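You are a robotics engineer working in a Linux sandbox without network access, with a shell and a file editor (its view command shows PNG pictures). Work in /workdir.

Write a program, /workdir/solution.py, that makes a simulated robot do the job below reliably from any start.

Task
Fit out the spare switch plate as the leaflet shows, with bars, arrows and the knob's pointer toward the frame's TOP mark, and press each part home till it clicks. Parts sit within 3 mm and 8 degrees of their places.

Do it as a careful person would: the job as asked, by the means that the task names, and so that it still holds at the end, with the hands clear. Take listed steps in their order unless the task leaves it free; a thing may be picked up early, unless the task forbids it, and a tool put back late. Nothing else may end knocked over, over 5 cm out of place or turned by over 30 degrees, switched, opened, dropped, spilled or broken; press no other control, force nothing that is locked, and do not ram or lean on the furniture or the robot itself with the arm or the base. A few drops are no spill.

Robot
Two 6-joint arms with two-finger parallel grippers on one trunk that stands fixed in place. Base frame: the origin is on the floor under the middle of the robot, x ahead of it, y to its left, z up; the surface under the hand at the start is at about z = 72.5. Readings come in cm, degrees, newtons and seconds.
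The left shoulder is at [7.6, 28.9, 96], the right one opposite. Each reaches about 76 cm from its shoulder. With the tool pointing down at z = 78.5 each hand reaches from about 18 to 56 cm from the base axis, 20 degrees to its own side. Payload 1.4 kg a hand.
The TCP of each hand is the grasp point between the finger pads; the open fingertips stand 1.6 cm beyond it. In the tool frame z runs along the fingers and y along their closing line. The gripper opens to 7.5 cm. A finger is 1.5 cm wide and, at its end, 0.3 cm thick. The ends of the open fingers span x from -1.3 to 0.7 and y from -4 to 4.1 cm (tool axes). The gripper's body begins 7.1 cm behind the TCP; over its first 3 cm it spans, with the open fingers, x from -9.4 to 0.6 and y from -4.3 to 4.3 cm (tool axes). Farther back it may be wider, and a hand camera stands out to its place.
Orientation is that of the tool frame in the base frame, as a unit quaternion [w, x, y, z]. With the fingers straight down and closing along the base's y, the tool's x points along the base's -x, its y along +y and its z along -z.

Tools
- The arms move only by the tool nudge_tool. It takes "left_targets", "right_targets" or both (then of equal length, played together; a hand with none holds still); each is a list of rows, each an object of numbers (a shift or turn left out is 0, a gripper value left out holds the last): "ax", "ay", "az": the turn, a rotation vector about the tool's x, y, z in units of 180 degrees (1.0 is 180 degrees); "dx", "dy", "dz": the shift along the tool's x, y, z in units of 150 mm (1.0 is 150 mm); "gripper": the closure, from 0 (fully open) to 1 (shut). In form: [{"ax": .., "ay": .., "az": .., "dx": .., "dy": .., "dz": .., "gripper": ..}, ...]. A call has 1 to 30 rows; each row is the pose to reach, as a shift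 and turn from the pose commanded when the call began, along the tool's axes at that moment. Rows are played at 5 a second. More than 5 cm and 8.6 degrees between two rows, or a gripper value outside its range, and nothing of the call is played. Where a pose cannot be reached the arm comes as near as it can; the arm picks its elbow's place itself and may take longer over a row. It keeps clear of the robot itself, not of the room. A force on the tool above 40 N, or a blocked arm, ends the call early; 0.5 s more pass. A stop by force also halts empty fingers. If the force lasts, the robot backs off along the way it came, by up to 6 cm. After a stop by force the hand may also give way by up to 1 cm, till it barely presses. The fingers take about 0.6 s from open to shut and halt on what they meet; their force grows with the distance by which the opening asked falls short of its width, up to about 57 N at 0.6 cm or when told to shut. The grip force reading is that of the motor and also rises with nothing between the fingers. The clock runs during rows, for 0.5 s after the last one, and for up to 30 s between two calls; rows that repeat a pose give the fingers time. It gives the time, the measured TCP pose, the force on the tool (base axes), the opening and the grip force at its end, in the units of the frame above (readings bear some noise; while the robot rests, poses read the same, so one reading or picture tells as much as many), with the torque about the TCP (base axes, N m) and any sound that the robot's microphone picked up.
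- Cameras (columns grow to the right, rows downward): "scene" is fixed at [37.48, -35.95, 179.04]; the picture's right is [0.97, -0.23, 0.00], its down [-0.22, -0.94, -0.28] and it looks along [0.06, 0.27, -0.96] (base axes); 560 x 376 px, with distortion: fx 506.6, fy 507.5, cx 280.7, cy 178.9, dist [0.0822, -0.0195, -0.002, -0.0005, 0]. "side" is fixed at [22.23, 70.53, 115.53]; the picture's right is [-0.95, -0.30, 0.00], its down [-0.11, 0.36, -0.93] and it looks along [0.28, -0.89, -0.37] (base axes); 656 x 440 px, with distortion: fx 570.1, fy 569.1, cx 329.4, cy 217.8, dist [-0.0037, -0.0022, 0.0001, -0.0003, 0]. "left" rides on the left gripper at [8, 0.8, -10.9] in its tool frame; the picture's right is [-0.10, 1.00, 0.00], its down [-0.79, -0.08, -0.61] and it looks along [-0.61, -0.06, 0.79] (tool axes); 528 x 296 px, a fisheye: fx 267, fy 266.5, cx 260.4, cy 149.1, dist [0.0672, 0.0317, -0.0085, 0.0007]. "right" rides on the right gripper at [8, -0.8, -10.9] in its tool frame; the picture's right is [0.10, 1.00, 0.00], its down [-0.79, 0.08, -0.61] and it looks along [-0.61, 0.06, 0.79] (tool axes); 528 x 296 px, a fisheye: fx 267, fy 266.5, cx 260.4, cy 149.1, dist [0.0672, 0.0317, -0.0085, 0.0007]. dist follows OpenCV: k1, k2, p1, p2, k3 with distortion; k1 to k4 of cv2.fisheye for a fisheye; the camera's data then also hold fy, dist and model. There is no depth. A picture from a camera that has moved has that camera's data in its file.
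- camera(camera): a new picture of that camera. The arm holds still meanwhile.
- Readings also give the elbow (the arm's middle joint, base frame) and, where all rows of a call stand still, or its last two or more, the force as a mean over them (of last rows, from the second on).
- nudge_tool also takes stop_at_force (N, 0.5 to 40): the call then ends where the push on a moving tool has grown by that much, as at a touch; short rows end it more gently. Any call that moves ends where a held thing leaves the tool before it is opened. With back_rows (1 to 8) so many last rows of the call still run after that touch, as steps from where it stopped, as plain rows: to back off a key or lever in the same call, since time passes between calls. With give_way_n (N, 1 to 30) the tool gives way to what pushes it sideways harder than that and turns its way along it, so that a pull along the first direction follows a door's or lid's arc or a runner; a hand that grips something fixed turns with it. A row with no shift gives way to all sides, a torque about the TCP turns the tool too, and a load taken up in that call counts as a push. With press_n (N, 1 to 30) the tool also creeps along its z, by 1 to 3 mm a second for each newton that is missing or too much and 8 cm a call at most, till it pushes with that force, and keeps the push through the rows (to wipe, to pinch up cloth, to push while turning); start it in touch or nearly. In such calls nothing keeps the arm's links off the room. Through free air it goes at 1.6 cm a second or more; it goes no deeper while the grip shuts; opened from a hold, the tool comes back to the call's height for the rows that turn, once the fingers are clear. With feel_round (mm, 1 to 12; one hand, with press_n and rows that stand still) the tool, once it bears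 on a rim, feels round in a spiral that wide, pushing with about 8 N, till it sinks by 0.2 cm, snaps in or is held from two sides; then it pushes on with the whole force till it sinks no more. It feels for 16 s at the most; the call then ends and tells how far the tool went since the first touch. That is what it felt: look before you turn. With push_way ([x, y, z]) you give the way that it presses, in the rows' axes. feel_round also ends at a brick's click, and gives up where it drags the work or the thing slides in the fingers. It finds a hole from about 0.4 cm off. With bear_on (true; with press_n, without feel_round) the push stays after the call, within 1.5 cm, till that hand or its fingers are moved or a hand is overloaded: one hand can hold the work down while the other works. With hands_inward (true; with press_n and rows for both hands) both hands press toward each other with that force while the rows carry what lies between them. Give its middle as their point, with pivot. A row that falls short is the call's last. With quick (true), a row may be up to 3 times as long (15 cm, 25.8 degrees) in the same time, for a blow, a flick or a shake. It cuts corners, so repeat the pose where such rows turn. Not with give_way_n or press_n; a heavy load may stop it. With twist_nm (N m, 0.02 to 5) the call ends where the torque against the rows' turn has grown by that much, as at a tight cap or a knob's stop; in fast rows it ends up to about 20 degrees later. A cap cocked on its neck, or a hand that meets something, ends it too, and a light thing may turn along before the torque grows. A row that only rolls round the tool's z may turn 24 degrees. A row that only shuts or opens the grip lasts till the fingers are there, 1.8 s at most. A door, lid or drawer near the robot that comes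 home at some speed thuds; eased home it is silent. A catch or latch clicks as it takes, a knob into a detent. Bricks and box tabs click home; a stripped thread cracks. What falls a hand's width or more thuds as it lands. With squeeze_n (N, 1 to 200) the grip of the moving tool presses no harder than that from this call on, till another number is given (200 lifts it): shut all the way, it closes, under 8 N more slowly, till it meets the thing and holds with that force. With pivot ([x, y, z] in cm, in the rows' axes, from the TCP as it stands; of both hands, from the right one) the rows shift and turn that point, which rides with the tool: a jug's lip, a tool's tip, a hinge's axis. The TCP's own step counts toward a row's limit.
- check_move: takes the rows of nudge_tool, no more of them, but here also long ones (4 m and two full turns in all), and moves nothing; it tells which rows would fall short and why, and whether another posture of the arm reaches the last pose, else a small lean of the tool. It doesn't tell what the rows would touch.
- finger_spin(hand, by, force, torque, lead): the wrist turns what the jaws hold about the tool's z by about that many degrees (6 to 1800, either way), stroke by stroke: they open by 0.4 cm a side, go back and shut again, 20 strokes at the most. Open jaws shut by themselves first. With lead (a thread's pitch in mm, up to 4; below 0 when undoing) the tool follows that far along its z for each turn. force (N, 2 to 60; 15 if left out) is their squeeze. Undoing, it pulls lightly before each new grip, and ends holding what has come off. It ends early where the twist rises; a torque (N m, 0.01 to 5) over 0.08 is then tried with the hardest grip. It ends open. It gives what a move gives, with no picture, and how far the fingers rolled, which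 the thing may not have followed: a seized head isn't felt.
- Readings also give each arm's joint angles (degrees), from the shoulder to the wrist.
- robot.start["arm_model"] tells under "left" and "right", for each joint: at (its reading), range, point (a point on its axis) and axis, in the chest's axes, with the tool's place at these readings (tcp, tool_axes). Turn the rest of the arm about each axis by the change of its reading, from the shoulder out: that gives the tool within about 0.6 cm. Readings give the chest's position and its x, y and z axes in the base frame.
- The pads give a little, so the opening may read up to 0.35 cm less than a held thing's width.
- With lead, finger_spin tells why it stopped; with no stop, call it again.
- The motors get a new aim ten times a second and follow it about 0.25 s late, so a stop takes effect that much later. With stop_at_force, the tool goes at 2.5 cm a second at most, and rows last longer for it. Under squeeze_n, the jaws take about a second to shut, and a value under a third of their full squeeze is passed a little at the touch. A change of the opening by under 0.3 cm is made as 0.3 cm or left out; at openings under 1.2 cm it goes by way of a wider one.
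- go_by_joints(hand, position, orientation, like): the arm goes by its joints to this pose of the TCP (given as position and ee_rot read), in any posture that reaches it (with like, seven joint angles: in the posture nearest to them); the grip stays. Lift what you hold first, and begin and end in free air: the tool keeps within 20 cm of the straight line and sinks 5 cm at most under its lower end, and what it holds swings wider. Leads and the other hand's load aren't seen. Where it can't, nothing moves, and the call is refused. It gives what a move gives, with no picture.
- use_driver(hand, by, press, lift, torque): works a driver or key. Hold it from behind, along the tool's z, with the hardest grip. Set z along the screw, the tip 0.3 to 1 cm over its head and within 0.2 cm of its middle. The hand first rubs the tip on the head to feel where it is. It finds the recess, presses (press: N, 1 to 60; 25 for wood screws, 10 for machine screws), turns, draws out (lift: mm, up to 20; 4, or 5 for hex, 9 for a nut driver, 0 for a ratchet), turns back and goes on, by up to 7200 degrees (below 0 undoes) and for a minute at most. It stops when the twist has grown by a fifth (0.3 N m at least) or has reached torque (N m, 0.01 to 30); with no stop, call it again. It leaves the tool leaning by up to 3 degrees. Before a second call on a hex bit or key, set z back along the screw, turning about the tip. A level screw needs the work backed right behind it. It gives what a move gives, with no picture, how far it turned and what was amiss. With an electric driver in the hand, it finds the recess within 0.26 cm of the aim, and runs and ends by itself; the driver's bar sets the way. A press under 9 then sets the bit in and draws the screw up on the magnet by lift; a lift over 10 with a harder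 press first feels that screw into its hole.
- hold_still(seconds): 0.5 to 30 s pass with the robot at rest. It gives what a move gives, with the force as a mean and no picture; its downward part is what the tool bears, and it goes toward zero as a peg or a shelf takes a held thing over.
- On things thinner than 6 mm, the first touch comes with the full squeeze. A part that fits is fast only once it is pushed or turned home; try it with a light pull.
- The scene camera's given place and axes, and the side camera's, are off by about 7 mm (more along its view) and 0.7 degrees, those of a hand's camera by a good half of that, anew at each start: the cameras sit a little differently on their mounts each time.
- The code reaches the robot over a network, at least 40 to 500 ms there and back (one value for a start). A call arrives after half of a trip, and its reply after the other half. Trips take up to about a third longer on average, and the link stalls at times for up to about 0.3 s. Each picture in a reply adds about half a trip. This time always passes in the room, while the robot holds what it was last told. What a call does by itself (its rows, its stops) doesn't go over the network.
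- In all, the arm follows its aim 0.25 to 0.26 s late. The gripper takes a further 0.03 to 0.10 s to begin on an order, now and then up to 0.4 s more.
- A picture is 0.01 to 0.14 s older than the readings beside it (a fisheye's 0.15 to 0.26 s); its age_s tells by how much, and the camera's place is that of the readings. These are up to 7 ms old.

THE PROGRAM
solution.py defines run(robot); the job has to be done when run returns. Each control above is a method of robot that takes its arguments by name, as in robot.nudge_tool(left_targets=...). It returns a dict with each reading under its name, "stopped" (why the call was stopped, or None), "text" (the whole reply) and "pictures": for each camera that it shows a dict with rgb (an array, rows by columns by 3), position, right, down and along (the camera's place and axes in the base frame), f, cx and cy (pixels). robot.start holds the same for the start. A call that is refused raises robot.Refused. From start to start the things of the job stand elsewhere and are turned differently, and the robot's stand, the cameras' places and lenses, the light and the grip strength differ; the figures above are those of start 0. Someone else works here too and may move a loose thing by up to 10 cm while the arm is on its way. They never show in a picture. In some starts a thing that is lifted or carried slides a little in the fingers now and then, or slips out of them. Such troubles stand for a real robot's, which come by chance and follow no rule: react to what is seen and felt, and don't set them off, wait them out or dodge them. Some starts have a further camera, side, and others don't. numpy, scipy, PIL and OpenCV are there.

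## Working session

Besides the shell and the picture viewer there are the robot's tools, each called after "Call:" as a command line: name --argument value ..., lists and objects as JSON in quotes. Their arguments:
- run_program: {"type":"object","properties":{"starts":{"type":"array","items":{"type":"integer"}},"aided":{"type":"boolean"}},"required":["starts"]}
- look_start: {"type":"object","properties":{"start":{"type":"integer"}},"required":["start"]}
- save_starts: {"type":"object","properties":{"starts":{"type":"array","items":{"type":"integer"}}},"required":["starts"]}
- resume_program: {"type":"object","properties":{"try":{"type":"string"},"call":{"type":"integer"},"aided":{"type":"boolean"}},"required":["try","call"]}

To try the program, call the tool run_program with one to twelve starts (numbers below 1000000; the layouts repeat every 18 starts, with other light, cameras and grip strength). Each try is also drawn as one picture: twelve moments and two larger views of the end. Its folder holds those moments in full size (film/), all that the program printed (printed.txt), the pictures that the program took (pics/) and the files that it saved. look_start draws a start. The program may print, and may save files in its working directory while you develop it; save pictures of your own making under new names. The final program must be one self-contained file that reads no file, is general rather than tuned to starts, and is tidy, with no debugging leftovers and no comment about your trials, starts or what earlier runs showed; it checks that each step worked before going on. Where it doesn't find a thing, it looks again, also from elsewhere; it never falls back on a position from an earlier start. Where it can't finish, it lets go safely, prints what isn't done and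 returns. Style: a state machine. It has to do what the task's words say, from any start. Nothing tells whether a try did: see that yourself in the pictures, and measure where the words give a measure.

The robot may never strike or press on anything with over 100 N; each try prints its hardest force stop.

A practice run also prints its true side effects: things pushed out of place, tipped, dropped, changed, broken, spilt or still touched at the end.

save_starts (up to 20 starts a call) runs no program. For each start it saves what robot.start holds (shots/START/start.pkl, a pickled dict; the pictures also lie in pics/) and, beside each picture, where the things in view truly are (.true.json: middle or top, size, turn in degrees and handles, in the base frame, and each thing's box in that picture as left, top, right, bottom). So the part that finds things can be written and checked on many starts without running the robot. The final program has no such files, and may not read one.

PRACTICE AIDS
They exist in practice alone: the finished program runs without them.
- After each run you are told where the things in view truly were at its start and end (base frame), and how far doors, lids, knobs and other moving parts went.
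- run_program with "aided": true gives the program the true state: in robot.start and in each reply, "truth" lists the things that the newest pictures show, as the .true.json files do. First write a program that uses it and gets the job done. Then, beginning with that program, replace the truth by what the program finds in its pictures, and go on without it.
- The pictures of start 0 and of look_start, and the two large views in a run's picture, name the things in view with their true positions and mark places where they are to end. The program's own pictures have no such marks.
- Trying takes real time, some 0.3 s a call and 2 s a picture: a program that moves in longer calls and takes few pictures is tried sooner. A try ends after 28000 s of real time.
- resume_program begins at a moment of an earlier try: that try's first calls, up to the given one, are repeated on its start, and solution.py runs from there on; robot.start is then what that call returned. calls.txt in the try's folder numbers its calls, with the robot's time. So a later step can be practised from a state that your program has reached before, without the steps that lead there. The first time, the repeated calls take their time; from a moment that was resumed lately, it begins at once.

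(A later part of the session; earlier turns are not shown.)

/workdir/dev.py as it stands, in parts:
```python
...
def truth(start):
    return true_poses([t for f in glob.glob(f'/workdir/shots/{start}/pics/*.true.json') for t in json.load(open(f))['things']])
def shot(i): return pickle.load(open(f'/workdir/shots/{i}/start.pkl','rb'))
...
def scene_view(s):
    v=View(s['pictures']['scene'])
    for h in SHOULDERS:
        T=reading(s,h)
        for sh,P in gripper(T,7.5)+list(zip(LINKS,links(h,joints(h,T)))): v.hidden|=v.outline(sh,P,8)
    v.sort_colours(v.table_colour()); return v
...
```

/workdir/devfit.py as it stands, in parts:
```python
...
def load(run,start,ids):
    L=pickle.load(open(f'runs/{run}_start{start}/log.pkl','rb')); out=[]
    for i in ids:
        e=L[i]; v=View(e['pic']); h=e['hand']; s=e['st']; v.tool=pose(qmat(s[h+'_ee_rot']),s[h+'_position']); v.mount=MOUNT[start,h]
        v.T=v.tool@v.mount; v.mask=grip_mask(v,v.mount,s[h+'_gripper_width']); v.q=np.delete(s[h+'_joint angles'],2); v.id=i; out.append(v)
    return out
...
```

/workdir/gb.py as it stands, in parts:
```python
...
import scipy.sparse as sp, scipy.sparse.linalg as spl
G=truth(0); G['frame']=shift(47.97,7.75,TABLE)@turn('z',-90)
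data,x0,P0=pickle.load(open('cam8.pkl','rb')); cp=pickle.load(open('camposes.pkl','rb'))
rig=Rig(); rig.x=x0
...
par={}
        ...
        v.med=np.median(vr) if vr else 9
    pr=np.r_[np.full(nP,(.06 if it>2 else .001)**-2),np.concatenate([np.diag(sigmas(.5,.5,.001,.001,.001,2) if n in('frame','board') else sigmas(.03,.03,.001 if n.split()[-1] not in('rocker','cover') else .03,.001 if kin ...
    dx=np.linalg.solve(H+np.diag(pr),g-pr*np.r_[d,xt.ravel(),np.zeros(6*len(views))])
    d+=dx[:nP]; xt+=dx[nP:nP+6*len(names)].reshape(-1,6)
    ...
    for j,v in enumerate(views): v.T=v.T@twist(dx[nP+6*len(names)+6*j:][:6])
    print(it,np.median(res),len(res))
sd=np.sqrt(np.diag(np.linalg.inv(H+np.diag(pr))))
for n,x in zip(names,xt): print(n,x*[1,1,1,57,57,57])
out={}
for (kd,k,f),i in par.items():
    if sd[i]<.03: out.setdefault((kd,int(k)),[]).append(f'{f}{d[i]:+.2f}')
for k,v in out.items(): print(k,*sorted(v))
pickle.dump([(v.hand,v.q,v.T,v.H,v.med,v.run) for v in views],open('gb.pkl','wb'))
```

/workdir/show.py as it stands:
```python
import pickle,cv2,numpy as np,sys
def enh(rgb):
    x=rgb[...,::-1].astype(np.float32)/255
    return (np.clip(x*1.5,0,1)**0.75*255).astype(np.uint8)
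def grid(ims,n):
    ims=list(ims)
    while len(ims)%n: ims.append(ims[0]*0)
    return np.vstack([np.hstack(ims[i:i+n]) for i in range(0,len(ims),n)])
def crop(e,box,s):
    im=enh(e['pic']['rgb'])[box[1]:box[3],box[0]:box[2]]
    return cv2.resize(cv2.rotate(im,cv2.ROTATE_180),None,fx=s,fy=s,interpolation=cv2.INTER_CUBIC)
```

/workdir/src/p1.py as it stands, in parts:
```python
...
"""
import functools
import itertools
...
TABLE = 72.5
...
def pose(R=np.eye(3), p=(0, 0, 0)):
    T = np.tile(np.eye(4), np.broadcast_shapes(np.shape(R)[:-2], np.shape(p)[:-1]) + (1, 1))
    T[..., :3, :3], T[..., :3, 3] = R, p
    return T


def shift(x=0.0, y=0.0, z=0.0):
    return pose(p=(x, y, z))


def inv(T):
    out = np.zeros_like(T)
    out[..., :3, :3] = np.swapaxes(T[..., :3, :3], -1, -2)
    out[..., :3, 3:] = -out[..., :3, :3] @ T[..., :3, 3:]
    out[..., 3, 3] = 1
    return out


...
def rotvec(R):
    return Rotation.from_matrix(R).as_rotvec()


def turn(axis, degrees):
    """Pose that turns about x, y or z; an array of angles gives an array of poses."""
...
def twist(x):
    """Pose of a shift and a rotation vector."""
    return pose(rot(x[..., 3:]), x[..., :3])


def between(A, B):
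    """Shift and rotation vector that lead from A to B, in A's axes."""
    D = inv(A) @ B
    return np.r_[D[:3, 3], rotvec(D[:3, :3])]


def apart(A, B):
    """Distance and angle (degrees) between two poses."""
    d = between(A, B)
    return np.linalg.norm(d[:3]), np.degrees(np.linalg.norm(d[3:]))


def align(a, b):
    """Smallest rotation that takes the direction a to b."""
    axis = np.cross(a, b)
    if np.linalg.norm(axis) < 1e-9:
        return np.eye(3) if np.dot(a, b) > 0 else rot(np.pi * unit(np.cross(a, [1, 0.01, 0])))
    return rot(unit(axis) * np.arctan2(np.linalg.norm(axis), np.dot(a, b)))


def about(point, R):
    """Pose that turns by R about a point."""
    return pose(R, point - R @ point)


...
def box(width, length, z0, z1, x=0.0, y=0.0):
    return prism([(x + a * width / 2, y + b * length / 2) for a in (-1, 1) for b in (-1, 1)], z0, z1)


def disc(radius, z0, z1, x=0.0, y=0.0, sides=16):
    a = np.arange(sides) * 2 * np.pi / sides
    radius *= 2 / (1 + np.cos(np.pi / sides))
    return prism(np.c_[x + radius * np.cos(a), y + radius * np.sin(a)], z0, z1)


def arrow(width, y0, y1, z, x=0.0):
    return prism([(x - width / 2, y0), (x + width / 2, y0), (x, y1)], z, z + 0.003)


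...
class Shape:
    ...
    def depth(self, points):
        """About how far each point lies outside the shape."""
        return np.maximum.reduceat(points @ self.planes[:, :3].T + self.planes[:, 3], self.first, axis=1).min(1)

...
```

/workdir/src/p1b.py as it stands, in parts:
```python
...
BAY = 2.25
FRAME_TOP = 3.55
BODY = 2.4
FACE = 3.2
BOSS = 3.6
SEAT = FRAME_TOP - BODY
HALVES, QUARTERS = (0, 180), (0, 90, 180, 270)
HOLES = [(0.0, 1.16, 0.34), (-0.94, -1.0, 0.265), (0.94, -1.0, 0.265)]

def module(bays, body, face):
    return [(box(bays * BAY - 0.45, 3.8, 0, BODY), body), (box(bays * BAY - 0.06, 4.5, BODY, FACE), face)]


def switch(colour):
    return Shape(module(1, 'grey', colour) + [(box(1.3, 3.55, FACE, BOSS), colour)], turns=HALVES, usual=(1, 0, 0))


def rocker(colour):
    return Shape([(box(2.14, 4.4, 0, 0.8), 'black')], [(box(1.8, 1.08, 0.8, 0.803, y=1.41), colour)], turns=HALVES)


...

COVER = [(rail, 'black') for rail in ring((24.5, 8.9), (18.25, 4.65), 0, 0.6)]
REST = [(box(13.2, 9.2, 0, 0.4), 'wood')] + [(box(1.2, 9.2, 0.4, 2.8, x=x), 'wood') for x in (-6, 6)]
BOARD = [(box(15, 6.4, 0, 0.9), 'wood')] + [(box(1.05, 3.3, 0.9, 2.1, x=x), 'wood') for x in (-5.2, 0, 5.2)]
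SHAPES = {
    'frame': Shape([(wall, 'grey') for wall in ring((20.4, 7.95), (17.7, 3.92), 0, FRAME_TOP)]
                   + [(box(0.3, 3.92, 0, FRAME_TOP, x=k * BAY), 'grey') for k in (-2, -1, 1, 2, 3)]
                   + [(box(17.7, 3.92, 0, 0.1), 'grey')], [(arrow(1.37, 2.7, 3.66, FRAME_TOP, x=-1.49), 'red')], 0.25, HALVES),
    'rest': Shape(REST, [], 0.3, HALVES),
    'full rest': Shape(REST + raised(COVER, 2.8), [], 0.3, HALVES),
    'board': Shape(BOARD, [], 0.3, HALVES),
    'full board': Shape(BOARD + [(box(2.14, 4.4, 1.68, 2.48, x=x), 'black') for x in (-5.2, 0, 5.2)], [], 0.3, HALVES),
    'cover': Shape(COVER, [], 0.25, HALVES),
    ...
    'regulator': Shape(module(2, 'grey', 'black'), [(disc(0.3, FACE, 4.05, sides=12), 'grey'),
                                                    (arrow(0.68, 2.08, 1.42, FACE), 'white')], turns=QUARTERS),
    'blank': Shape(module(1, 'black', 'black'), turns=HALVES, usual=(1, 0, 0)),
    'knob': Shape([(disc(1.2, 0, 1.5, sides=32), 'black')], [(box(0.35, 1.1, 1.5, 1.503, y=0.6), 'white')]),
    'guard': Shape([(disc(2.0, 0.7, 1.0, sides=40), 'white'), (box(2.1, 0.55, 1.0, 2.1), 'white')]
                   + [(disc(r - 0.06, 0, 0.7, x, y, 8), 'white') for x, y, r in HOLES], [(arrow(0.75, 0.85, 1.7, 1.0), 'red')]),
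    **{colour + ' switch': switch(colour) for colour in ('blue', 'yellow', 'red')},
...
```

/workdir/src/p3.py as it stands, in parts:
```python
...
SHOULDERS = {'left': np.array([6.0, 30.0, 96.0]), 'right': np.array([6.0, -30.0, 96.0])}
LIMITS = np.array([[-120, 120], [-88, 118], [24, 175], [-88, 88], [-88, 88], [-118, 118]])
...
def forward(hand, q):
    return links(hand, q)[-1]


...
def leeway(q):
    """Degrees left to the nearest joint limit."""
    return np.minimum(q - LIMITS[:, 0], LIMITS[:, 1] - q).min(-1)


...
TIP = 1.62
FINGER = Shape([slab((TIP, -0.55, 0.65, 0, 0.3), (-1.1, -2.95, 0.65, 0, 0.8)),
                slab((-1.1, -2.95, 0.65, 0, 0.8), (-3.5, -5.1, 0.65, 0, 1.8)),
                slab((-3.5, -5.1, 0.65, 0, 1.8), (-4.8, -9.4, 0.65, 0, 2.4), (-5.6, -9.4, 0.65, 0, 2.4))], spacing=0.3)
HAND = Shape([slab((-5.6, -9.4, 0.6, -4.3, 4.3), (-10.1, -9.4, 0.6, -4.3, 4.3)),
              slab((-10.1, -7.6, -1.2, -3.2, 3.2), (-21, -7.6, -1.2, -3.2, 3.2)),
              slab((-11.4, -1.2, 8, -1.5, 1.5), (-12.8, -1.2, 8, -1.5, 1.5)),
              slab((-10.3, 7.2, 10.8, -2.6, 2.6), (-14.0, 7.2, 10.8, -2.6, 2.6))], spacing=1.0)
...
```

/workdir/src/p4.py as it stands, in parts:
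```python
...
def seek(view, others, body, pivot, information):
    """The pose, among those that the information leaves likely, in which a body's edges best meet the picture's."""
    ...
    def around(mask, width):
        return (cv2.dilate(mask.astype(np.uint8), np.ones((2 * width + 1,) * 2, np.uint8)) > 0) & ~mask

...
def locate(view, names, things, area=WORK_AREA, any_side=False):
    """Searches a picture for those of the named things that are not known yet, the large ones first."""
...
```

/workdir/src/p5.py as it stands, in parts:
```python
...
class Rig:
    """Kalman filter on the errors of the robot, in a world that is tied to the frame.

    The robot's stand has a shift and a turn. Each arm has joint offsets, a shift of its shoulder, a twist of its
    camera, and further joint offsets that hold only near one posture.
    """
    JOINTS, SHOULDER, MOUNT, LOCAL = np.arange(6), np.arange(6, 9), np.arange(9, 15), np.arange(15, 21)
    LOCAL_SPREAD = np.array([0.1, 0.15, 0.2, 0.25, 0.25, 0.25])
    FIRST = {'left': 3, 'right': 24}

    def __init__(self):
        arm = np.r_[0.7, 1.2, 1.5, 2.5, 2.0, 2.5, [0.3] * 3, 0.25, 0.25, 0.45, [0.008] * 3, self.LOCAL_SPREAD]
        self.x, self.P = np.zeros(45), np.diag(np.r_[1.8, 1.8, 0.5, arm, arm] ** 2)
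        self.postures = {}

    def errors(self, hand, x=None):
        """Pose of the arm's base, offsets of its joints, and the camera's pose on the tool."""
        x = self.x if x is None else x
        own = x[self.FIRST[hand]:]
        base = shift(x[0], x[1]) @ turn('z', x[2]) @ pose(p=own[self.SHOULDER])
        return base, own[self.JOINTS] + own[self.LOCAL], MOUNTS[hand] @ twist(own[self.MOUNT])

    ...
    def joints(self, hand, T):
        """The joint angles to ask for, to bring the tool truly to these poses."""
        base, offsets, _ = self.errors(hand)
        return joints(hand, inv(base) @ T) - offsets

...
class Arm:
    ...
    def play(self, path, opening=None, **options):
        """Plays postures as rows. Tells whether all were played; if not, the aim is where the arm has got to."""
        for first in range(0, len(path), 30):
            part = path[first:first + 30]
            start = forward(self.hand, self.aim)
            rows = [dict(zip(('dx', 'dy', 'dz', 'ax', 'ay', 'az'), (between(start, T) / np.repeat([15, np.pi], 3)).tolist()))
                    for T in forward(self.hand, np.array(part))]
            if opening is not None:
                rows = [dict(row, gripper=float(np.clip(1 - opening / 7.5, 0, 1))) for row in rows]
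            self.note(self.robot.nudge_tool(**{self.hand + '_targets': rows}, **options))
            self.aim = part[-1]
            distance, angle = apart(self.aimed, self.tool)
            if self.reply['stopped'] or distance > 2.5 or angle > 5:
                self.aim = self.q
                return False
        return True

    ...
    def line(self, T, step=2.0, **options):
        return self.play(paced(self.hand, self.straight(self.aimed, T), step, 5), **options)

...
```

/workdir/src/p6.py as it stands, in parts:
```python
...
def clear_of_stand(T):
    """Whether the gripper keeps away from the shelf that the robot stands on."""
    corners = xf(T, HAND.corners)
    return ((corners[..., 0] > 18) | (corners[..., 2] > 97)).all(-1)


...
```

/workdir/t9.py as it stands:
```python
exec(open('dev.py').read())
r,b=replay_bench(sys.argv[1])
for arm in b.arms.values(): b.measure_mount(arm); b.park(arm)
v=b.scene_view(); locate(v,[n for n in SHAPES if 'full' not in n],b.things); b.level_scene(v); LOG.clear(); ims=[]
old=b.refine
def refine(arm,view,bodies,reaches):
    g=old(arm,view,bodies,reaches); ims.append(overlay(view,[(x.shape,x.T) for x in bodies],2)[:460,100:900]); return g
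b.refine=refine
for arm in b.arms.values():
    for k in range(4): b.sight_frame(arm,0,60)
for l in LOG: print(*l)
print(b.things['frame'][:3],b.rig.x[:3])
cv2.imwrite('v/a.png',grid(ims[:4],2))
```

```bash
cd /workdir; sed -i 's/^FRAME_TOP = 3.55/FRAME_TOP = 3.93/; s/(box(17.7, 3.92, 0, 0.1)/(box(17.7, 3.92, 0, 0.4)/' src/p1b.py; sed -i "s/G\['frame'\]=shift(47.97,7.75,TABLE)/G['frame']=shift(48.02,7.79,TABLE)/" gb.py t12.py; python3 - <<'E'
s=open('/workdir/gb.py').read()
s=s.replace("    dx=np.linalg.solve","    for (kd,k,f),i in par.items():\n        if f=='z-' and (kd,k) in [(a,0) for a in('socket','regulator','knob','rest','frame','board')]+[('frame',1),('frame',2),('frame',3)]: pr[i]=1e6\n    dx=np.linalg.solve")
s=s.replace("np.full(nP,(.06 if it>2 else .001)**-2)","np.full(nP,(.06 if it>1 else .001)**-2)").replace("    print(it,np.median(res),len(res))","print(np.median(res),len(res))").replace("for n,x in zip(names,xt): print(n,x*[1,1,1,57,57,57])","print([(n,(x*[1,1,1,57,57,57]).round(2).tolist()) for n,x in zip(names,xt) if n in('frame','cover','red rocker','red switch','blank')])")
open('/workdir/gb.py','w').write(s)
E
python3 t12.py | cut -c1-60 | head -20; python3 gb.py
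```

```text
0 left frame [0.37 0.37 0.08 1.62 0.25 0.23] sd [0.02 0.02 0
1 left frame [-0.04 -0.12  0.02  0.03  0.13 -0.09] sd [0.02 
2 left frame [-0.06 -0.03 -0.05 -0.06 -0.31  0.18] sd [0.02 
3 left frame [-0.09 -0.13 -0.25  0.17  0.2  -0.13] sd [0.02 
4 right frame [ 0.3  -0.41 -0.07 -1.42  0.69 -1.81] sd [0.02
5 right frame [ 0.12 -0.19  0.14 -0.35 -0.41 -0.67] sd [0.01
6 right frame [ 0.04 -0.03  0.17  0.22 -0.17 -0.14] sd [0.02
7 right frame [ 0.09  0.03  0.   -0.01 -0.18 -0.25] sd [0.02
8 left regulator [-0.07  0.11 -0.08  0.12  0.08 -0.08] sd [0
9 left cover [ 0.04 -0.09 -0.06  0.11 -0.27  0.01] sd [0.02 
10 left knob [0.09 0.05 0.11 0.05 0.05 0.14] sd [0.02 0.02 0
11 right frame [ 0.04 -0.49  0.02 -1.6  -0.07  1.13] sd [0.0
12 right socket [ 0.08  0.13  0.08  0.15  0.35 -0.37] sd [0.
13 right yellow switch [ 0.05  0.11  0.02 -0.02 -0.05 -0.08]
14 right blank [-0.09 -0.01  0.   -0.38 -0.33  0.09] sd [0.0
15 right yellow rocker [ 0.19  0.14 -0.41 -0.11 -1.11 -0.59]
16 right red switch [-0.46 -0.06 -0.45 -0.43  0.21 -0.34] sd
17 right red rocker [-0.28 -0.02  0.01 -0.47  0.01 -0.22] sd
18 right blue rocker [ 0.12  0.1  -0.1   0.12  0.02 -0.09] s
19 right guard [-0.06  0.24  0.12 -0.14  0.3  -0.11] sd [0.0
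51
0.1357856254103122 43227
[('blank', [0.01, 0.0, -0.0, -0.44, -0.43, 0.1]), ('red switch', [-0.03, 0.0, 0.0, 0.1, 0.21, -0.0]), ('red rocker', [0.03, 0.02, -0.01, 0.0, -0.0, 0.11]), ('cover', [0.01, 0.01, 0.01, -0.0, -0.0, -0.05]), ('frame', [-0.01, 0.01, -0.0, 0.0, -0.0, 0.01])]
('socket', 0) x++0.00 x--0.02 y+-0.02 y--0.05 z-+0.00
('socket', 1) x+-0.01 x--0.01 y++0.02 y--0.04 z+-0.05 z-+0.02
('socket', 2) r-0.02 z+-0.03 z-+0.04
('socket', 3) r-0.03 z+-0.02 z-+0.04
('socket', 4) r-0.03 z+-0.03 z-+0.04
('regulator', 0) x++0.01 x--0.01 y+-0.03 y--0.01 z--0.00
('regulator', 1) x++0.01 x--0.01 y+-0.02 y--0.00 z+-0.06 z--0.04
('regulator', 2) r-0.01 z+-0.03 z--0.01
('regulator', 3) a-1+0.04 a-4+0.01 a2-0.04 z++0.02 z--0.02
('blank', 0) x+-0.07 x--0.03 y+-0.04 y--0.03 z--0.02
('blank', 1) x+-0.07 x--0.02 y+-0.04 y--0.02 z+-0.02 z--0.02
('switch', 0) x+-0.04 x--0.01 y+-0.01 y--0.04 z+-0.01 z--0.05
('switch', 1) x+-0.04 x--0.02 y+-0.01 y--0.04 z++0.01 z--0.03
('switch', 2) x+-0.04 x--0.05 y++0.00 y--0.03 z+-0.03 z--0.03
('rocker', 0) x+-0.01 x--0.04 y+-0.01 y-+0.00 z+-0.08 z--0.00
('rocker', 1) x+-0.01 x--0.06 y+-0.06 y-+0.00 z+-0.01 z-+0.01
('knob', 0) r-0.03 z+-0.04 z--0.00
('knob', 1) x+-0.03 x--0.02 y--0.03 z++0.04 z--0.04
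('guard', 0) r-0.01 z+-0.09 z-+0.05
('guard', 1) x+-0.00 x-+0.01 y+-0.02 y--0.01 z+-0.11 z-+0.01
('guard', 4) r+0.05
('guard', 5) a-2-0.05 a0+0.01 a3+0.03 z+-0.02 z-+0.03
('cover', 0) x+-0.01 x--0.01 y++0.04 y--0.01 z+-0.00 z--0.01
('cover', 1) x+-0.01 x--0.01 y++0.01 y--0.01 z+-0.00 z--0.01
('cover', 2) x+-0.03 x-+0.00 z++0.04 z-+0.00
('cover', 3) x+-0.01 x--0.02 z++0.01 z-+0.01
('rest', 0) x+-0.00 x-+0.00 y++0.05 y--0.02 z+-0.03 z-+0.00
('rest', 1) x+-0.02 x--0.01 y--0.05 z+-0.08 z--0.06
('rest', 2) x+-0.00 x--0.02 y--0.05 z+-0.08 z--0.09
('board', 0) z+-0.01 z--0.00
('frame', 0) x+-0.01 x--0.00 y++0.01 y-+0.01 z++0.01 z-+0.00
('frame', 1) x+-0.01 x--0.00 y++0.01 y-+0.02 z++0.00 z-+0.00
('frame', 2) x++0.01 x--0.01 y+-0.00 z++0.02 z--0.00
('frame', 3) x+-0.01 x-+0.01 y+-0.01 z++0.03 z--0.00
('frame', 4) x++0.01 x-+0.02 y+-0.01 z++0.03
('frame', 5) x++0.00 x-+0.01 y+-0.01 z++0.03
('frame', 6) x++0.01 x-+0.00 y+-0.01 y--0.03 z++0.02
('frame', 7) x++0.01 x-+0.00 y+-0.02 z++0.02
('frame', 8) x++0.02 x--0.01 y+-0.00 z++0.02
('frame', 9) x++0.03 x-+0.02 y++0.03 z++0.01
('frame', 10) a-2+0.01 a0-0.02 a3+0.00 z++0.06 z--0.07
```

```bash
cd /workdir; python3 - <<'E'
s=open('src/p1b.py').read()
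for a,b in [("FRAME_TOP = 3.93","FRAME_TOP = 3.95"),("FACE = 3.2","FACE = 3.17"),("BOSS = 3.6","BOSS = 3.57"),
 ("box(bays * BAY - 0.45, 3.8, 0, BODY)","box(bays * BAY - 0.48, 3.76, 0, BODY)"),("box(bays * BAY - 0.06, 4.5, BODY, FACE)","box(bays * BAY - 0.09, 4.47, BODY, FACE)"),
 ("box(1.3, 3.55, FACE, BOSS)","box(1.22, 3.52, FACE, BOSS)"),("box(2.14, 4.4, 0, 0.8)","box(2.1, 4.4, 0, 0.75)"),("box(1.8, 1.08, 0.8, 0.803, y=1.41)","box(1.74, 1.03, 0.75, 0.753, y=1.38)"),
 ("box(2.14, 4.4, 1.68, 2.48, x=x)","box(2.1, 4.4, 1.68, 2.43, x=x)"),("disc(1.2, 0, 1.5, sides=32)","disc(1.18, 0, 1.48, sides=32)"),("box(0.35, 1.1, 1.5, 1.503, y=0.6)","box(0.3, 1.08, 1.48, 1.483, y=0.6)"),
 ("disc(2.0, 0.7, 1.0, sides=40)","disc(2.0, 0.65, 0.92, sides=40)"),("box(2.1, 0.55, 1.0, 2.1)","box(2.1, 0.52, 0.92, 2.0)"),("disc(r - 0.06, 0, 0.7, x, y, 8)","disc(r - 0.03, 0, 0.65, x, y, 8)"),("arrow(0.75, 0.85, 1.7, 1.0)","arrow(0.78, 0.88, 1.72, 0.92)"),
 ("HOLES = [(0.0, 1.16, 0.34), (-0.94, -1.0, 0.265), (0.94, -1.0, 0.265)]","HOLES = [(0.0, 1.15, 0.33), (-0.94, -1.0, 0.25), (0.94, -1.0, 0.25)]"),
 ("(17.7, 3.92), 0, FRAME_TOP","(17.68, 3.9), 0, FRAME_TOP"),("box(0.3, 3.92, 0, FRAME_TOP","box(0.32, 3.9, 0, FRAME_TOP"),("box(17.7, 3.92, 0, 0.4)","box(17.68, 3.9, 0, 0.4)"),
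 ("box(13.2, 9.2, 0, 0.4)","box(13.2, 9.2, 0, 0.38)"),("box(1.2, 9.2, 0.4, 2.8, x=x)","box(1.2, 9.15, 0.38, 2.8, x=x)"),("(18.25, 4.65), 0, 0.6","(18.26, 4.66), 0, 0.6"),("arrow(0.68, 2.08, 1.42, FACE)","arrow(0.72, 2.04, 1.38, FACE)")]:
    assert a in s,a; s=s.replace(a,b)
open('src/p1b.py','w').write(s)
E
python3 gb.py > o1.txt; head -2 o1.txt; cat > t13.py <<'E'
exec(open('dev.py').read())
from scipy.optimize import least_squares
D=pickle.load(open('gb.pkl','rb')); _,x0,P0=pickle.load(open('cam8.pkl','rb')); rig=Rig(); rig.x=x0
def grav(q):
    a1=np.radians(q[1]); a2=np.radians(q[1]+q[2]-90); a3=np.radians(q[1]+q[2]-90+q[3])
    w=np.cos(a3); f=np.cos(a2)
    return np.array([np.sin(a1)+1.0*f+.3*w, f+.35*w, w])
for h in SHOULDERS:
  d=[e for e in D if e[0]==h and e[4]<.25 and np.sqrt(np.linalg.inv(e[3]+1e-3*np.eye(6))[:3,:3].trace())<.25]
  for mode in ('joints','+sh','+sag','+sag+sh'):
    def res(p,raw=False):
        out=[]
        for _,q,T,H,med,run in d:
            qq=q+p[:6]; qq[1:4]+=p[15:18]*grav(q)
            C=shift(*p[6:9])@forward(h,qq)@rig.errors(h)[2]@twist(p[9:15]*[1,1,1,.01745,.01745,.01745])
            piv=shift(z=14); e=between(C@piv,T@piv)
            out.append(e*[1,1,1,57,57,57] if raw else e/[.1,.1,.1,.003,.003,.003])
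        return np.array(out) if raw else np.r_[np.ravel(out),p/np.r_[[3]*6,[.5 if 'sh' in mode else .001]*3,[.04]*3,[.15]*3,[2 if 'sag' in mode else .001]*3]]
    r=least_squares(res,np.zeros(18),loss='soft_l1'); print(h,len(d),mode,round(r.cost),r.x,'rms',np.sqrt((res(r.x,True)**2).mean(0)))
E
python3 t13.py; python3 t9.py 008 | cut -c1-150
```

```text
51
0.13673908917690797 42593
left 21 joints 65 [ 0.38  1.33 -1.87  2.09  0.21  0.42  0.   -0.    0.   -0.01  0.13 -0.    0.12 -0.02  0.01 -0.   -0.    0.  ] rms [0.16 0.13 0.15 0.12 0.3  0.13]
left 21 +sh 31 [ 0.13  0.21  0.43  0.98  0.21  0.22  0.66 -0.03  0.16 -0.    0.   -0.02  0.09  0.02  0.02  0.    0.    0.  ] rms [0.06 0.06 0.08 0.12 0.28 0.12]
left 21 +sag 56 [ 0.38  0.06 -0.24  2.33  0.18  0.43  0.   -0.    0.   -0.    0.04  0.01  0.1   0.01  0.02  0.85 -2.37  0.84] rms [0.14 0.13 0.11 0.13 0.29 0.15]
left 21 +sag+sh 27 [ 0.08 -0.31  0.41  1.1   0.2   0.17  0.7  -0.01  0.   -0.   -0.   -0.    0.08  0.04  0.03  0.15  0.08  0.5 ] rms [0.05 0.05 0.08 0.09 0.29 0.13]
right 29 joints 179 [ 0.63 -0.77  1.72 -2.56 -0.84 -0.92 -0.    0.   -0.    0.03  0.04 -0.26 -0.04 -0.07 -0.64  0.    0.    0.  ] rms [0.26 0.24 0.28 0.25 0.26 0.31]
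right 29 +sh 92 [ 0.38  0.23 -0.46 -1.5  -0.81 -1.4  -0.8   0.05 -0.07  0.01  0.03 -0.08 -0.01 -0.17 -0.4   0.    0.    0.  ] rms [0.12 0.11 0.2  0.25 0.24 0.3 ]
right 29 +sag 154 [ 0.61 -1.34  0.97 -2.58 -0.82 -0.97 -0.    0.   -0.    0.02  0.01 -0.15 -0.06 -0.1  -0.65  0.14  1.29 -0.18] rms [0.22 0.19 0.26 0.27 0.26 0.31]
right 29 +sag+sh 77 [ 0.31 -1.21 -0.17 -1.01 -0.78 -1.48 -0.75  0.11 -0.44  0.01  0.01 -0.03 -0.05 -0.19 -0.43  0.53 -0.34  0.6 ] rms [0.1  0.1  0.17 0.23 0.22 0.3 ]
frame True [0.94] 581 [0.58 1.14 0.06] [0.15 0.08 0.34 1.73 0.22 0.16 0.02 0.03 0.03] [ 1.53 -0.1  -0.46  2.14  0.34  0.19]
frame True [0.93] 651 [0.6  1.35 0.01] [ 0.04 -0.05  0.77  1.24  0.15 -0.05  0.02  0.04  0.07] [-0.06 -0.18  0.02 -0.15  0.19 -0.03]
frame True [0.88] 489 [ 0.7   1.44 -0.06] [-0.08 -0.23  1.17  1.08  0.1  -0.12  0.02  0.04  0.08] [-0.03 -0.03 -0.01  0.14 -0.12  0.25]
frame True [0.81] 560 [ 0.72  1.37 -0.03] [-0.03 -0.33  1.58  0.7   0.16 -0.09  0.02  0.04  0.2 ] [-0.    0.03 -0.1  -0.07  0.31  0.07]
frame True [0.76 0.67 0.69 0.67] 544 [ 0.17  1.34 -0.23] [ 1.28 -0.38  0.46 -0.67 -0.93 -0.41 -0.36  0.   -0.04] [ 0.87 -0.89 -0.88 -0.95  0.52 -1.41]
frame True [0.94] 618 [-0.21  1.59 -0.69] [ 0.98  0.26 -0.57 -0.83 -0.92 -1.62 -0.52  0.07 -0.08] [-0.04 -0.27  0.15 -0.4  -0.07 -1.03]
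frame True [0.77 0.76 0.73 0.72] 496 [-0.25  1.78 -0.83] [ 0.76  0.15 -0.28 -0.95 -0.84 -1.98 -0.53  0.16 -0.1 ] [ 0.01 -0.05  0.18  0.1  -0.04 -0.16]
frame True [0.86] 597 [-0.26  1.82 -0.86] [ 0.78  0.1  -0.23 -0.98 -0.96 -2.04 -0.54  0.17 -0.11] [ 0.09  0.04 -0.03  0.05 -0.15 -0.32]
[[ 0.    1.   -0.   47.61]
 [-1.    0.   -0.    9.22]
 [-0.    0.    1.   72.5 ]] [-0.26  1.82 -0.86]
```

```bash
cd /workdir
python3 - <<'E'
s=open('src/p5.py').read()
s=s.replace("2.5, [0.3] * 3, 0.25, 0.25, 0.45","2.5, 0.7, 0.5, 0.35, 0.25, 0.25, 0.45").replace("np.array([0.1, 0.15, 0.2, 0.25, 0.25, 0.25])","np.array([0.1, 0.15, 0.2, 0.25, 0.3, 0.3])")
s=s.replace("            part = path[first:first + 30]\n","            part = np.clip(path[first:first + 30], LIMITS[:, 0] + 1, LIMITS[:, 1] - 1)\n").replace("forward(self.hand, np.array(part))","forward(self.hand, part)")
open('src/p5.py','w').write(s)
E
cat >> src/p1b.py <<'E'

# The leaflet's order. Each part has the thing that it sits on, its place there, how far it goes in,
# and how far above its place the fingers may let go of it.
Step = collections.namedtuple('Step', 'base place depth short')
LEAFLET = {
    'socket': Step('frame', (-3 * BAY, 0, SEAT), BODY, 0.9),
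    'regulator': Step('frame', (0, 0, SEAT), BODY, 0.9),
    'blue switch': Step('frame', (-1.5 * BAY, 0, SEAT), BODY, 0.9),
    'yellow switch': Step('frame', (1.5 * BAY, 0, SEAT), BODY, 0.9),
    'red switch': Step('frame', (2.5 * BAY, 0, SEAT), BODY, 0.9),
    'blank': Step('frame', (3.5 * BAY, 0, SEAT), BODY, 0.9),
    'cover': Step('frame', (0, 0, FRAME_TOP), FACE - BODY, 0.6),
    'blue rocker': Step('blue switch', (0, 0, FACE), BOSS - FACE, 0.1),
    'yellow rocker': Step('yellow switch', (0, 0, FACE), BOSS - FACE, 0.1),
    'red rocker': Step('red switch', (0, 0, FACE), BOSS - FACE, 0.1),
    'guard': Step('socket', (0, 0, FACE - 0.65), 0.65, 0.1),
    'knob': Step('regulator', (0, 0, FACE), 0.88, 0.1),
}
E
sed -i 's/^import functools/import collections\nimport functools/' src/p1.py
cat > src/p5b.py <<'E'


# ---------------------------------------------------------------- grips and plans

def thinned(points, cell):
    return points[np.unique((points / cell).round(), axis=0, return_index=True)[1]]


class Relief:
    """The heights of the things on the table, on a fine grid."""
    CORNER, CELL, SIZE = np.array([10.0, -70.0]), 0.1, np.array([760, 1400])
    TIPS = np.vstack([FINGER.corners[:8], thinned(FINGER.edge[FINGER.edge[:, 2] > -2.5], 0.7)])
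    BULK = thinned(np.vstack([HAND.corners, HAND.edge, HAND.spots, *[FINGER.edge[FINGER.edge[:, 2] < -2.5] * (1, s, 1) + (0, s * y, 0)
                                                                      for s in (1, -1) for y in (0.5, 2.0, 3.5)]]), 2.5)

    def __init__(self, bodies):
        self.heights, self.maps = np.full(self.SIZE, TABLE, np.float32), {}
        for corners in sorted((xf(T, corners) for shape, T in bodies for corners, _ in shape.solids), key=lambda c: c[:, 2].max()):
            cells = ((corners[:, :2] - self.CORNER) / self.CELL).round().astype(np.int32)
            cv2.fillConvexPoly(self.heights, cv2.convexHull(cells[:, ::-1].copy()), corners[:, 2].max())

    def under(self, points, margin):
        """The greatest height within a margin round each point."""
        if margin not in self.maps:
            self.maps[margin] = cv2.dilate(self.heights, np.ones((2 * round(margin / self.CELL) + 1,) * 2, np.uint8))
        i, j = np.moveaxis(np.clip((points[..., :2] - self.CORNER) / self.CELL + 0.5, 0, self.SIZE - 1).astype(int), -1, 0)
        return self.maps[margin][i, j]

    def gap(self, points, margin):
        return (points[..., 2] - self.under(points, margin)).min(-1)

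    def tool_gap(self, tools, openings, margin):
        """How far the gripper could sink from each of these poses."""
        gaps = [self.gap(xf(tools, self.BULK), margin + 1.0)]
        for s in (1, -1):
            finger = tools.copy()
            finger[:, :3, 3] += tools[:, :3, 1] * np.reshape(openings, (-1, 1)) * s / 2
            gaps.append(self.gap(xf(finger, self.TIPS * (1, s, 1)), margin))
        return np.min(gaps, axis=0)

    def free_spots(self, count=3):
        """Places near the robot with room round them, the best first."""
        room = cv2.distanceTransform((self.heights < TABLE + 0.2).astype(np.uint8), cv2.DIST_L2, 3) * self.CELL
        spots = np.mgrid[29:47:1.0, -36:37:1.0].reshape(2, -1).T
        worth = np.minimum(room[tuple(((spots - self.CORNER) / self.CELL).astype(int).T)], 9)
        worth -= 0.1 * np.abs(spots[:, 1]) + 0.15 * np.abs(spots[:, 0] - 35)
        chosen = []
        for _ in range(count):
            chosen.append(spots[worth.argmax()])
            worth[np.linalg.norm(spots - chosen[-1], axis=1) < 12] = -np.inf
        return np.c_[chosen, np.full(count, TABLE)]


Handle = collections.namedtuple('Handle', 'closing width points bites cost')
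X, Y, Z = np.eye(3)
RIM = (BODY + FACE) / 2
ROLLS = np.arange(-180, 180, 7.5)


def round_handles(width, z, bites, cost):
    return [Handle(turn('z', angle)[:3, 0], width, [(0, 0, z)], bites, cost) for angle in range(0, 180, 15)]


def rail_handle(side, lean):
    """A pinch of the cover's long rail so shallow that the inner finger stays above the modules."""
    closing = np.array([0, side * np.cos(np.radians(lean)), -np.sin(np.radians(lean))])
    width = closing @ (0, side * 2.12, -0.6)
    return Handle(closing, width, [(x, side * 2.33, 0.6) + closing * width / 2 for x in (-1.2, 0, 1.2)], (0.3,), 0.02 * abs(lean - 12))


NARROW = [Handle(Y, 4.47, [(x, 0, RIM) for x in (-0.35, 0, 0.35)], (0.5, 0.9), 0), Handle(X, 2.16, [(0, 0, RIM)], (0.8,), 0.3),
          Handle(Y, 3.76, [(0, 0, 0.7)], (0.7,), 0.5)]
WIDE = [Handle(Y, 4.47, [(x, 0, RIM) for x in (-1, 0, 1)], (0.8,), 0), Handle(X, 4.41, [(0, y, RIM) for y in (-1, 0, 1)], (0.8,), 0.1),
        Handle(Y, 3.76, [(0, 0, 0.7)], (0.7,), 0.5), Handle(X, 4.02, [(0, 0, 0.7)], (0.7,), 0.5)]
HANDLES = {
    'socket': WIDE, 'regulator': WIDE,
    'switch': NARROW + [Handle(Z, BOSS, [(0, 0, BOSS / 2)], (0.4,), 0.5)],
    'blank': NARROW + [Handle(Z, FACE, [(0, 0, FACE / 2)], (0.4,), 0.5)],
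    'cover': [rail_handle(side, lean) for side in (1, -1) for lean in (0, 8, 16, 24, 32)],
    'rocker': [Handle(Y, 4.4, [(0, 0, 0.5)], (0.1, 0.3), 0), Handle(X, 2.1, [(0, y, 0.5) for y in (-1, 0, 1)], (0.1, 0.3), 0.2)],
    'guard': [Handle(Y, 0.52, [(0, 0, 1.55)], (0.2, 0.4), 0)] + round_handles(4.0, 0.8, (0.45,), 1.0),
    'knob': round_handles(2.36, 0.9, (0.45,), 0) + [Handle(Z, 1.48, [(0, 0, 0.74)], (0.5,), 0.5)],
}


class Grips:
    """Ways to hold a thing: tool poses in its axes, with widths and costs. Along a row they roll about the closing line."""

    def __init__(self, poses, widths, costs):
        self.poses = np.array(poses)
        self.widths, self.costs = [np.broadcast_to(np.reshape(values, (len(poses), -1)), self.poses.shape[:2]) for values in (widths, costs)]


@functools.lru_cache(None)
def grips_of(name):
    shape, rows = SHAPES[name], []
    for closing, width, points, bites, cost in HANDLES[name.split()[-1]]:
        for point, bite, sign in itertools.product(points, bites, (1, -1)):
            poses = pose(align(Y, sign * closing), point) @ turn('y', ROLLS) @ shift(-0.05, 0, bite - TIP)
            skin = np.vstack([Relief.BULK] + [(Relief.TIPS + (0, width / 2 + 0.1, 0)) * (1, s, 1) for s in (1, -1)])
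            clear = shape.depth(xf(poses, skin).reshape(-1, 3)).reshape(len(poses), -1).min(1) > 0
            off_centre = np.linalg.norm(np.subtract(point, np.mean(points, axis=0)))
            rows.append((poses, width, np.where(clear, cost + 0.2 * off_centre + 0.5 * (max(bites) - bite), np.inf)))
    return Grips(*zip(*rows))


def leaning(costs):
    """Costs of setting down, where a thing may be let go at a slant from which it falls onto its foot."""
    return np.min([np.roll(costs, k, axis=-1) + 0.3 * k * k for k in range(-2, 3)], axis=0)


class Plan:
    """The cheapest way of a part to its seat, by way of set-downs on the table where it needs them."""
    MOVE, PLAY = 3.0, 1.3

    def __init__(self, rig, name, things, seat):
        self.rig, self.shape, self.grips = rig, SHAPES[name], grips_of(name)
        self.around = Relief([(SHAPES[other], T) for other, T in things.items() if other != name])
        self.seats = shift(z=LEAFLET[name].short) @ seat @ self.shape.twins
        yaws = turn('z', np.arange(0, 360 / len(self.shape.twins), 30))
        rests = self.shape.rests[:0 if name == 'cover' else None]
        self.stops = (pose(p=self.around.free_spots())[:, None, None] @ yaws[:, None] @ rests).reshape(-1, 4, 4)
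        seating = self.MOVE + self.seating(self.grips).min(1)
        self.onward = seating
        efforts = self.efforts(self.stops, self.grips, self.around)
        setting = leaning(efforts)
        for _ in range(3):
            self.to_go = (efforts + self.grips.costs + self.onward[:, None]).min((0, 2, 3))
            self.onward = np.minimum(seating, self.MOVE + (setting + self.to_go[:, None, None]).min(1, initial=np.inf))
        self.everything = Relief([(SHAPES[other], T) for other, T in things.items()])

    def efforts(self, places, grips, relief, play=PLAY, margin=0.3, least=0.12):
        """For each hand, place of the part and grip: what it costs to be there, infinite where the hand cannot."""
        tools = places[:, None, None] @ grips.poses
        costs = np.full((len(SHOULDERS),) + tools.shape[:3], np.inf)
        index = np.argwhere((tools[..., 2, 2] < -0.6) & np.isfinite(grips.costs))
        tools, widths = tools[tuple(index.T)], grips.widths[tuple(index.T[1:])]
        slack = np.array([leeway(self.rig.joints(hand, tools)) for hand in SHOULDERS])
        keep = (slack.max(0) > 3) & clear_of_stand(tools)
        index, tools, slack = index[keep], tools[keep], slack[:, keep]
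        gap = relief.tool_gap(tools, np.minimum(widths[keep] + play, 7.5), margin)
        tilt, pitch = np.degrees(np.arccos(np.minimum(-tools[:, 2, 2], 1))), np.degrees(np.arcsin(-tools[:, 2, 0]))
        cost = (tilt / 35) ** 2 + np.maximum(pitch, 0) / 60 + 3 * np.maximum(0.45 - gap, 0) + np.maximum(14 - slack, 0) ** 2 / 60
        costs[(slice(None), *index.T)] = np.where((slack > 3) & (gap > least), cost, np.inf)
        return costs

    def seating(self, grips, least=0.02):
        return 2 * self.efforts(self.seats, grips, self.around, 0.4, 0, least)

    def first_grip(self, T, shunned=()):
        """Hand, tool pose in the part's axes, width, and turn that the closing fingers give the part; or None."""
        swivels = np.array([0, 12, -12, 24, -24])
        places = np.array([about(xf(T, self.shape.centre), turn('z', angle)[:3, :3]) @ T for angle in swivels])
        costs = self.efforts(places, self.grips, self.everything) + self.grips.costs + self.onward[:, None]
        costs += np.abs(swivels)[:, None, None] / 6
        for hand, tool in shunned:
            near = (places[:, None, None] @ self.grips.poses)[..., :3, :3].reshape(costs.shape[1:] + (9,)) @ tool[:3, :3].ravel()
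            costs[list(SHOULDERS).index(hand)] += 2.5 * (near > 2.9)
        h, k, m, a = np.unravel_index(costs.argmin(), costs.shape)
        if np.isfinite(costs.min()):
            return list(SHOULDERS)[h], self.grips.poses[m, a], self.grips.widths[m, a], swivels[k], costs.min()

    def destination(self, hand, grip, width, may_seat=True):
        """Where to take the part in this grip: its seat, or else a pose on the table; and which of the two it is."""
        h, rolls = list(SHOULDERS).index(hand), np.arange(-2, 3)
        seating = self.seating(Grips([[grip]], width, 0), -0.15)[h, :, 0, 0]
        if may_seat and np.isfinite(seating.min()):
            return shift(z=-self.seats[0, 2, 3]) @ self.seats[seating.argmin()], True
        rolled = grip @ shift(z=TIP - 0.6) @ turn('y', 7.5 * rolls) @ shift(z=0.6 - TIP)
        costs = self.efforts(self.stops, Grips([rolled], width, 0), self.around, least=-0.4)[h, :, 0]
        costs += 0.3 * rolls ** 2 + np.minimum(self.to_go, 50)[:, None]
        if np.isfinite(costs.min(initial=np.inf)):
            k, a = np.unravel_index(costs.argmin(), costs.shape)
            return self.stops[k] @ rolled[a] @ inv(grip), False
        return None, False
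E
cat > mkframes.py <<'E'
exec(open('dev.py').read())
out={}
for i in range(18):
    s=shot(i); v=scene_view(s); th={}; locate(v,['frame','rest','cover'],th); G=truth(i)
    if 'frame' in th:
        F=th['frame']; 
        if 'cover' in G and 'cover' in th: F=shift(*(G['cover']-th['cover'])[:2,3])@F
        G['frame']=F
    out[i]=G; print(i,len(G),[n for n in LEAFLET if n not in G],G['frame'][:2,3] if 'frame' in G else None,np.degrees(rotvec(G['frame'][:3,:3]))[2].round() if 'frame' in G else None,G['cover'][:2,3],np.degrees(rotvec(G['cover'][:3,:3]))[2].round())
pickle.dump(out,open('layouts.pkl','wb'))
E
python3 mkframes.py
```

```text
0 15 [] [47.98  7.75] -90.0 [63.3  7.1] -81.0
1 14 [] [53.02  2.86] -91.0 [66.7 -0.5] -92.0
2 15 [] [53.01 22.91] -91.0 [64.3 24.4] -86.0
3 14 [] [53.07  2.87] -90.0 [64.1  6.7] -85.0
4 15 [] [48.07  2.99] -90.0 [62.1  7.4] -96.0
5 15 [] [47.87  7.73] -90.0 [59.6  6.1] -94.0
6 15 [] [48.18  6.  ] -91.0 [63.9 11.2] -105.0
7 14 [] None None [59.1 19.5] -84.0
8 15 [] [48.04 17.73] -90.0 [61.5 27. ] -92.0
9 14 [] None None [59.3  7.7] -89.0
10 15 [] [47.75  3.13] -90.0 [59.1  8.4] -96.0
11 15 [] [47.95  7.65] -90.0 [61.6  6.8] -100.0
12 15 [] [47.96  7.51] -90.0 [63.  11.6] -95.0
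13 15 [] [48.12 27.  ] -90.0 [60.  28.5] -90.0
14 15 [] [48.15  7.64] -90.0 [60.5  9.8] -107.0
15 15 [] [48.   -2.19] -90.0 [62.1 -2.1] -85.0
16 15 [] [47.96  2.7 ] -90.0 [61.3  4.8] -92.0
17 15 [] [47.87  7.76] -90.0 [60.9 15.7] -79.0
```

```bash
cd /workdir; python3 - <<'E'
s=open('src/p5b.py').read()
s=s.replace("        self.seats = shift(z=LEAFLET[name].short) @ seat @ self.shape.twins\n","        self.seats, self.short = seat @ self.shape.twins, LEAFLET[name].short\n")
s=s.replace("self.efforts(self.seats, grips,","self.efforts(shift(z=self.short) @ self.seats, grips,").replace("return shift(z=-self.seats[0, 2, 3]) @ self.seats[seating.argmin()], True","return self.seats[seating.argmin()], True")
s=s.replace("self.onward[:, None]).min((0, 2, 3))","self.onward[:, None]).min((0, 2, 3))")
open('src/p5b.py','w').write(s)
E
cat > tp.py <<'E'
exec(open('dev.py').read())
L=pickle.load(open('layouts.pkl','rb')); rig=Rig()
L[7]['frame']=shift(48,17.7,TABLE)@turn('z',-90); L[9]['frame']=shift(48,7.7,TABLE)@turn('z',-90)
def desc(T): return '%d/%d'%(np.degrees(np.arcsin(-T[2,0])),np.degrees(np.arcsin(T[2,1])))
for i in map(int,sys.argv[1:]):
    th=dict(L[i]); line=[]; t=time.time()
    for n,st in LEAFLET.items():
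        seat=th[st.base]@shift(*st.place); out=f'{n}({th[n][0,3]:.0f},{th[n][1,3]:.0f})'
        for k in range(4):
            p=Plan(rig,n,th,seat); g=p.first_grip(th[n])
            if g is None: out+=' NONE!'; break
            h,G,w,sw,c=g; D,final=p.destination(h,G,w)
            if D is None: out+=' NODEST!'; break
            out+=f' {h[0]}{w:.1f}{"~%d"%sw if sw else ""}[{desc(th[n]@G)}>{desc(D@G)}]'+(f'c{c:.0f}' if k==0 else '')
            if final: break
            th[n]=min(p.stops,key=lambda S:apart(S,D)[0]+apart(S,D)[1]/10)
        th[n]=seat; line.append(out)
    print(i,round(time.time()-t),'s',' | '.join(line),flush=True)
E
python3 tp.py 0 1
```

```text
0 8 s socket(69,-11) r4.5[45/0>45/0]c10 | regulator(50,25) l4.5[0/0>0/0]c3 | blue switch(31,-8) r4.5[33/0>-45/0]c10 l4.5[7/0>7/0] | yellow switch(58,-17) NONE! | red switch(39,-26) r4.5[33/0>-45/0]c10 l4.5[7/0>7/0] | blank(50,-17) r4.5[33/0>-45/0]c10 r4.5[7/0>7/0] | cover(63,7) l2.2[14/16>14/16]c7 | blue rocker(61,-34) r4.4[-15/0>-7/0]c8 l4.4[0/0>0/0] | yellow rocker(59,-24) r2.1[15/0>15/0]c5 | red rocker(60,-29) r4.4[-7/0>-7/0]c8 l4.4[7/0>7/0] | guard(47,-36) r0.5[0/0>0/0]c6 l0.5[0/0>0/0] | knob(40,-1) l2.4[0/0>0/0]c3
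1 6 s socket(40,-20) r4.5[0/0>0/0]c6 l4.5[-7/0>-7/0] | regulator(44,22) l4.4[15/0>14/0]c5 | blue switch(48,-11) r4.5[33/0>-45/0]c11 l4.5[15/0>14/0] | yellow switch(50,-27) r4.5[41/0>-45/0]c11 | red switch(60,-22) NONE! | blank(44,-43) r4.5[-25/0>52/0]c12 r4.5[15/0>15/0] | cover(67,-0) r2.2~-12[20/-23>20/-23]c12 | blue rocker(66,-41) r2.1[29/0>29/0]c9 | yellow rocker(64,-31) r2.1[22/0>22/0]c9 | red rocker(65,-36) r2.1[22/0>15/0]c12 r4.4[22/0>22/0] | guard(54,-15) r0.5[7/0>7/0]c7 l0.5[-7/0>-7/0] | knob(37,1) l2.4[-15/0>-14/0]c5
```

```bash
cd /workdir; python3 - <<'E'
s=open('src/p5b.py').read()
a=s.index("    TIPS = "); b=s.index("    def __init__(self, bodies)")
s=s[:a]+'''    TIPS = np.vstack([FINGER.corners, thinned(FINGER.edge[FINGER.edge[:, 2] > -2.5], 0.7), thinned(FINGER.edge[FINGER.edge[:, 2] < -2.5], 2)])
    BULK = np.vstack([HAND.corners, thinned(np.vstack([HAND.edge, HAND.spots]), 2.5)])
    BULK = BULK[BULK[:, 2] > -15]

'''+s[b:]
open('src/p5b.py','w').write(s)
E
cat > tq.py <<'E'
exec(open('dev.py').read())
L=pickle.load(open('layouts.pkl','rb')); rig=Rig()
L[7]['frame']=shift(48,17.7,TABLE)@turn('z',-90); L[9]['frame']=shift(48,7.7,TABLE)@turn('z',-90)
i=int(sys.argv[1]); n=sys.argv[2]; th=dict(L[i]); print(len(Relief.TIPS),len(Relief.BULK))
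for m,st in LEAFLET.items():
    seat=th[st.base]@shift(*st.place)
    if m==n: break
    th[m]=seat
p=Plan(rig,n,th,seat); g=p.grips
print(th[n][:3]); print('to_go',p.to_go.reshape(3,-1,len(p.shape.rests)).min(1))
for nm,rel in(('table',Relief([])),('around',p.around),('all',p.everything)):
    e=p.efforts(th[n][None],g,rel)[:,0]
    print(nm,[(int(m),float(g.widths[m,0]),int(np.isfinite(e[:,m]).sum()),int(np.isfinite(e[:,m]+p.onward[:,m]).sum())) for m in range(len(g.poses)) if np.isfinite(e[:,m]).any()])
E
python3 tq.py 0 'yellow switch'; python3 tq.py 1 'red switch'
```

```text
96 131
[[ -0.06   0.57   0.82  58.24]
 [ -0.04  -0.82   0.57 -17.22]
 [  1.     0.     0.07  73.38]]
to_go [[9.92 9.65 3.2   inf]
 [9.92 9.65 3.2   inf]
 [9.92 9.65 3.2   inf]]
table [(5, 4.47, 5, 0), (9, 4.47, 5, 0), (11, 4.47, 5, 0), (16, 3.57, 4, 0), (17, 3.57, 5, 0)]
around [(5, 4.47, 5, 0), (9, 4.47, 5, 0), (11, 4.47, 5, 0), (16, 3.57, 3, 0), (17, 3.57, 5, 0)]
all [(5, 4.47, 5, 0), (9, 4.47, 5, 0), (11, 4.47, 5, 0), (16, 3.57, 3, 0), (17, 3.57, 5, 0)]
96 131
[[ -0.05   0.64   0.76  60.44]
 [ -0.04  -0.77   0.64 -22.24]
 [  1.     0.     0.07  73.38]]
to_go [[10.4  12.02  5.56   inf]
 [12.26 12.02  5.56   inf]
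 [ 9.17 12.02  5.56   inf]]
table [(5, 4.47, 4, 0), (9, 4.47, 4, 0), (11, 4.47, 4, 0), (16, 3.57, 3, 0), (17, 3.57, 3, 0)]
around [(5, 4.47, 4, 0), (9, 4.47, 4, 0), (11, 4.47, 4, 0), (16, 3.57, 2, 0), (17, 3.57, 2, 0)]
all [(5, 4.47, 4, 0), (9, 4.47, 4, 0), (11, 4.47, 4, 0), (16, 3.57, 2, 0), (17, 3.57, 2, 0)]
```

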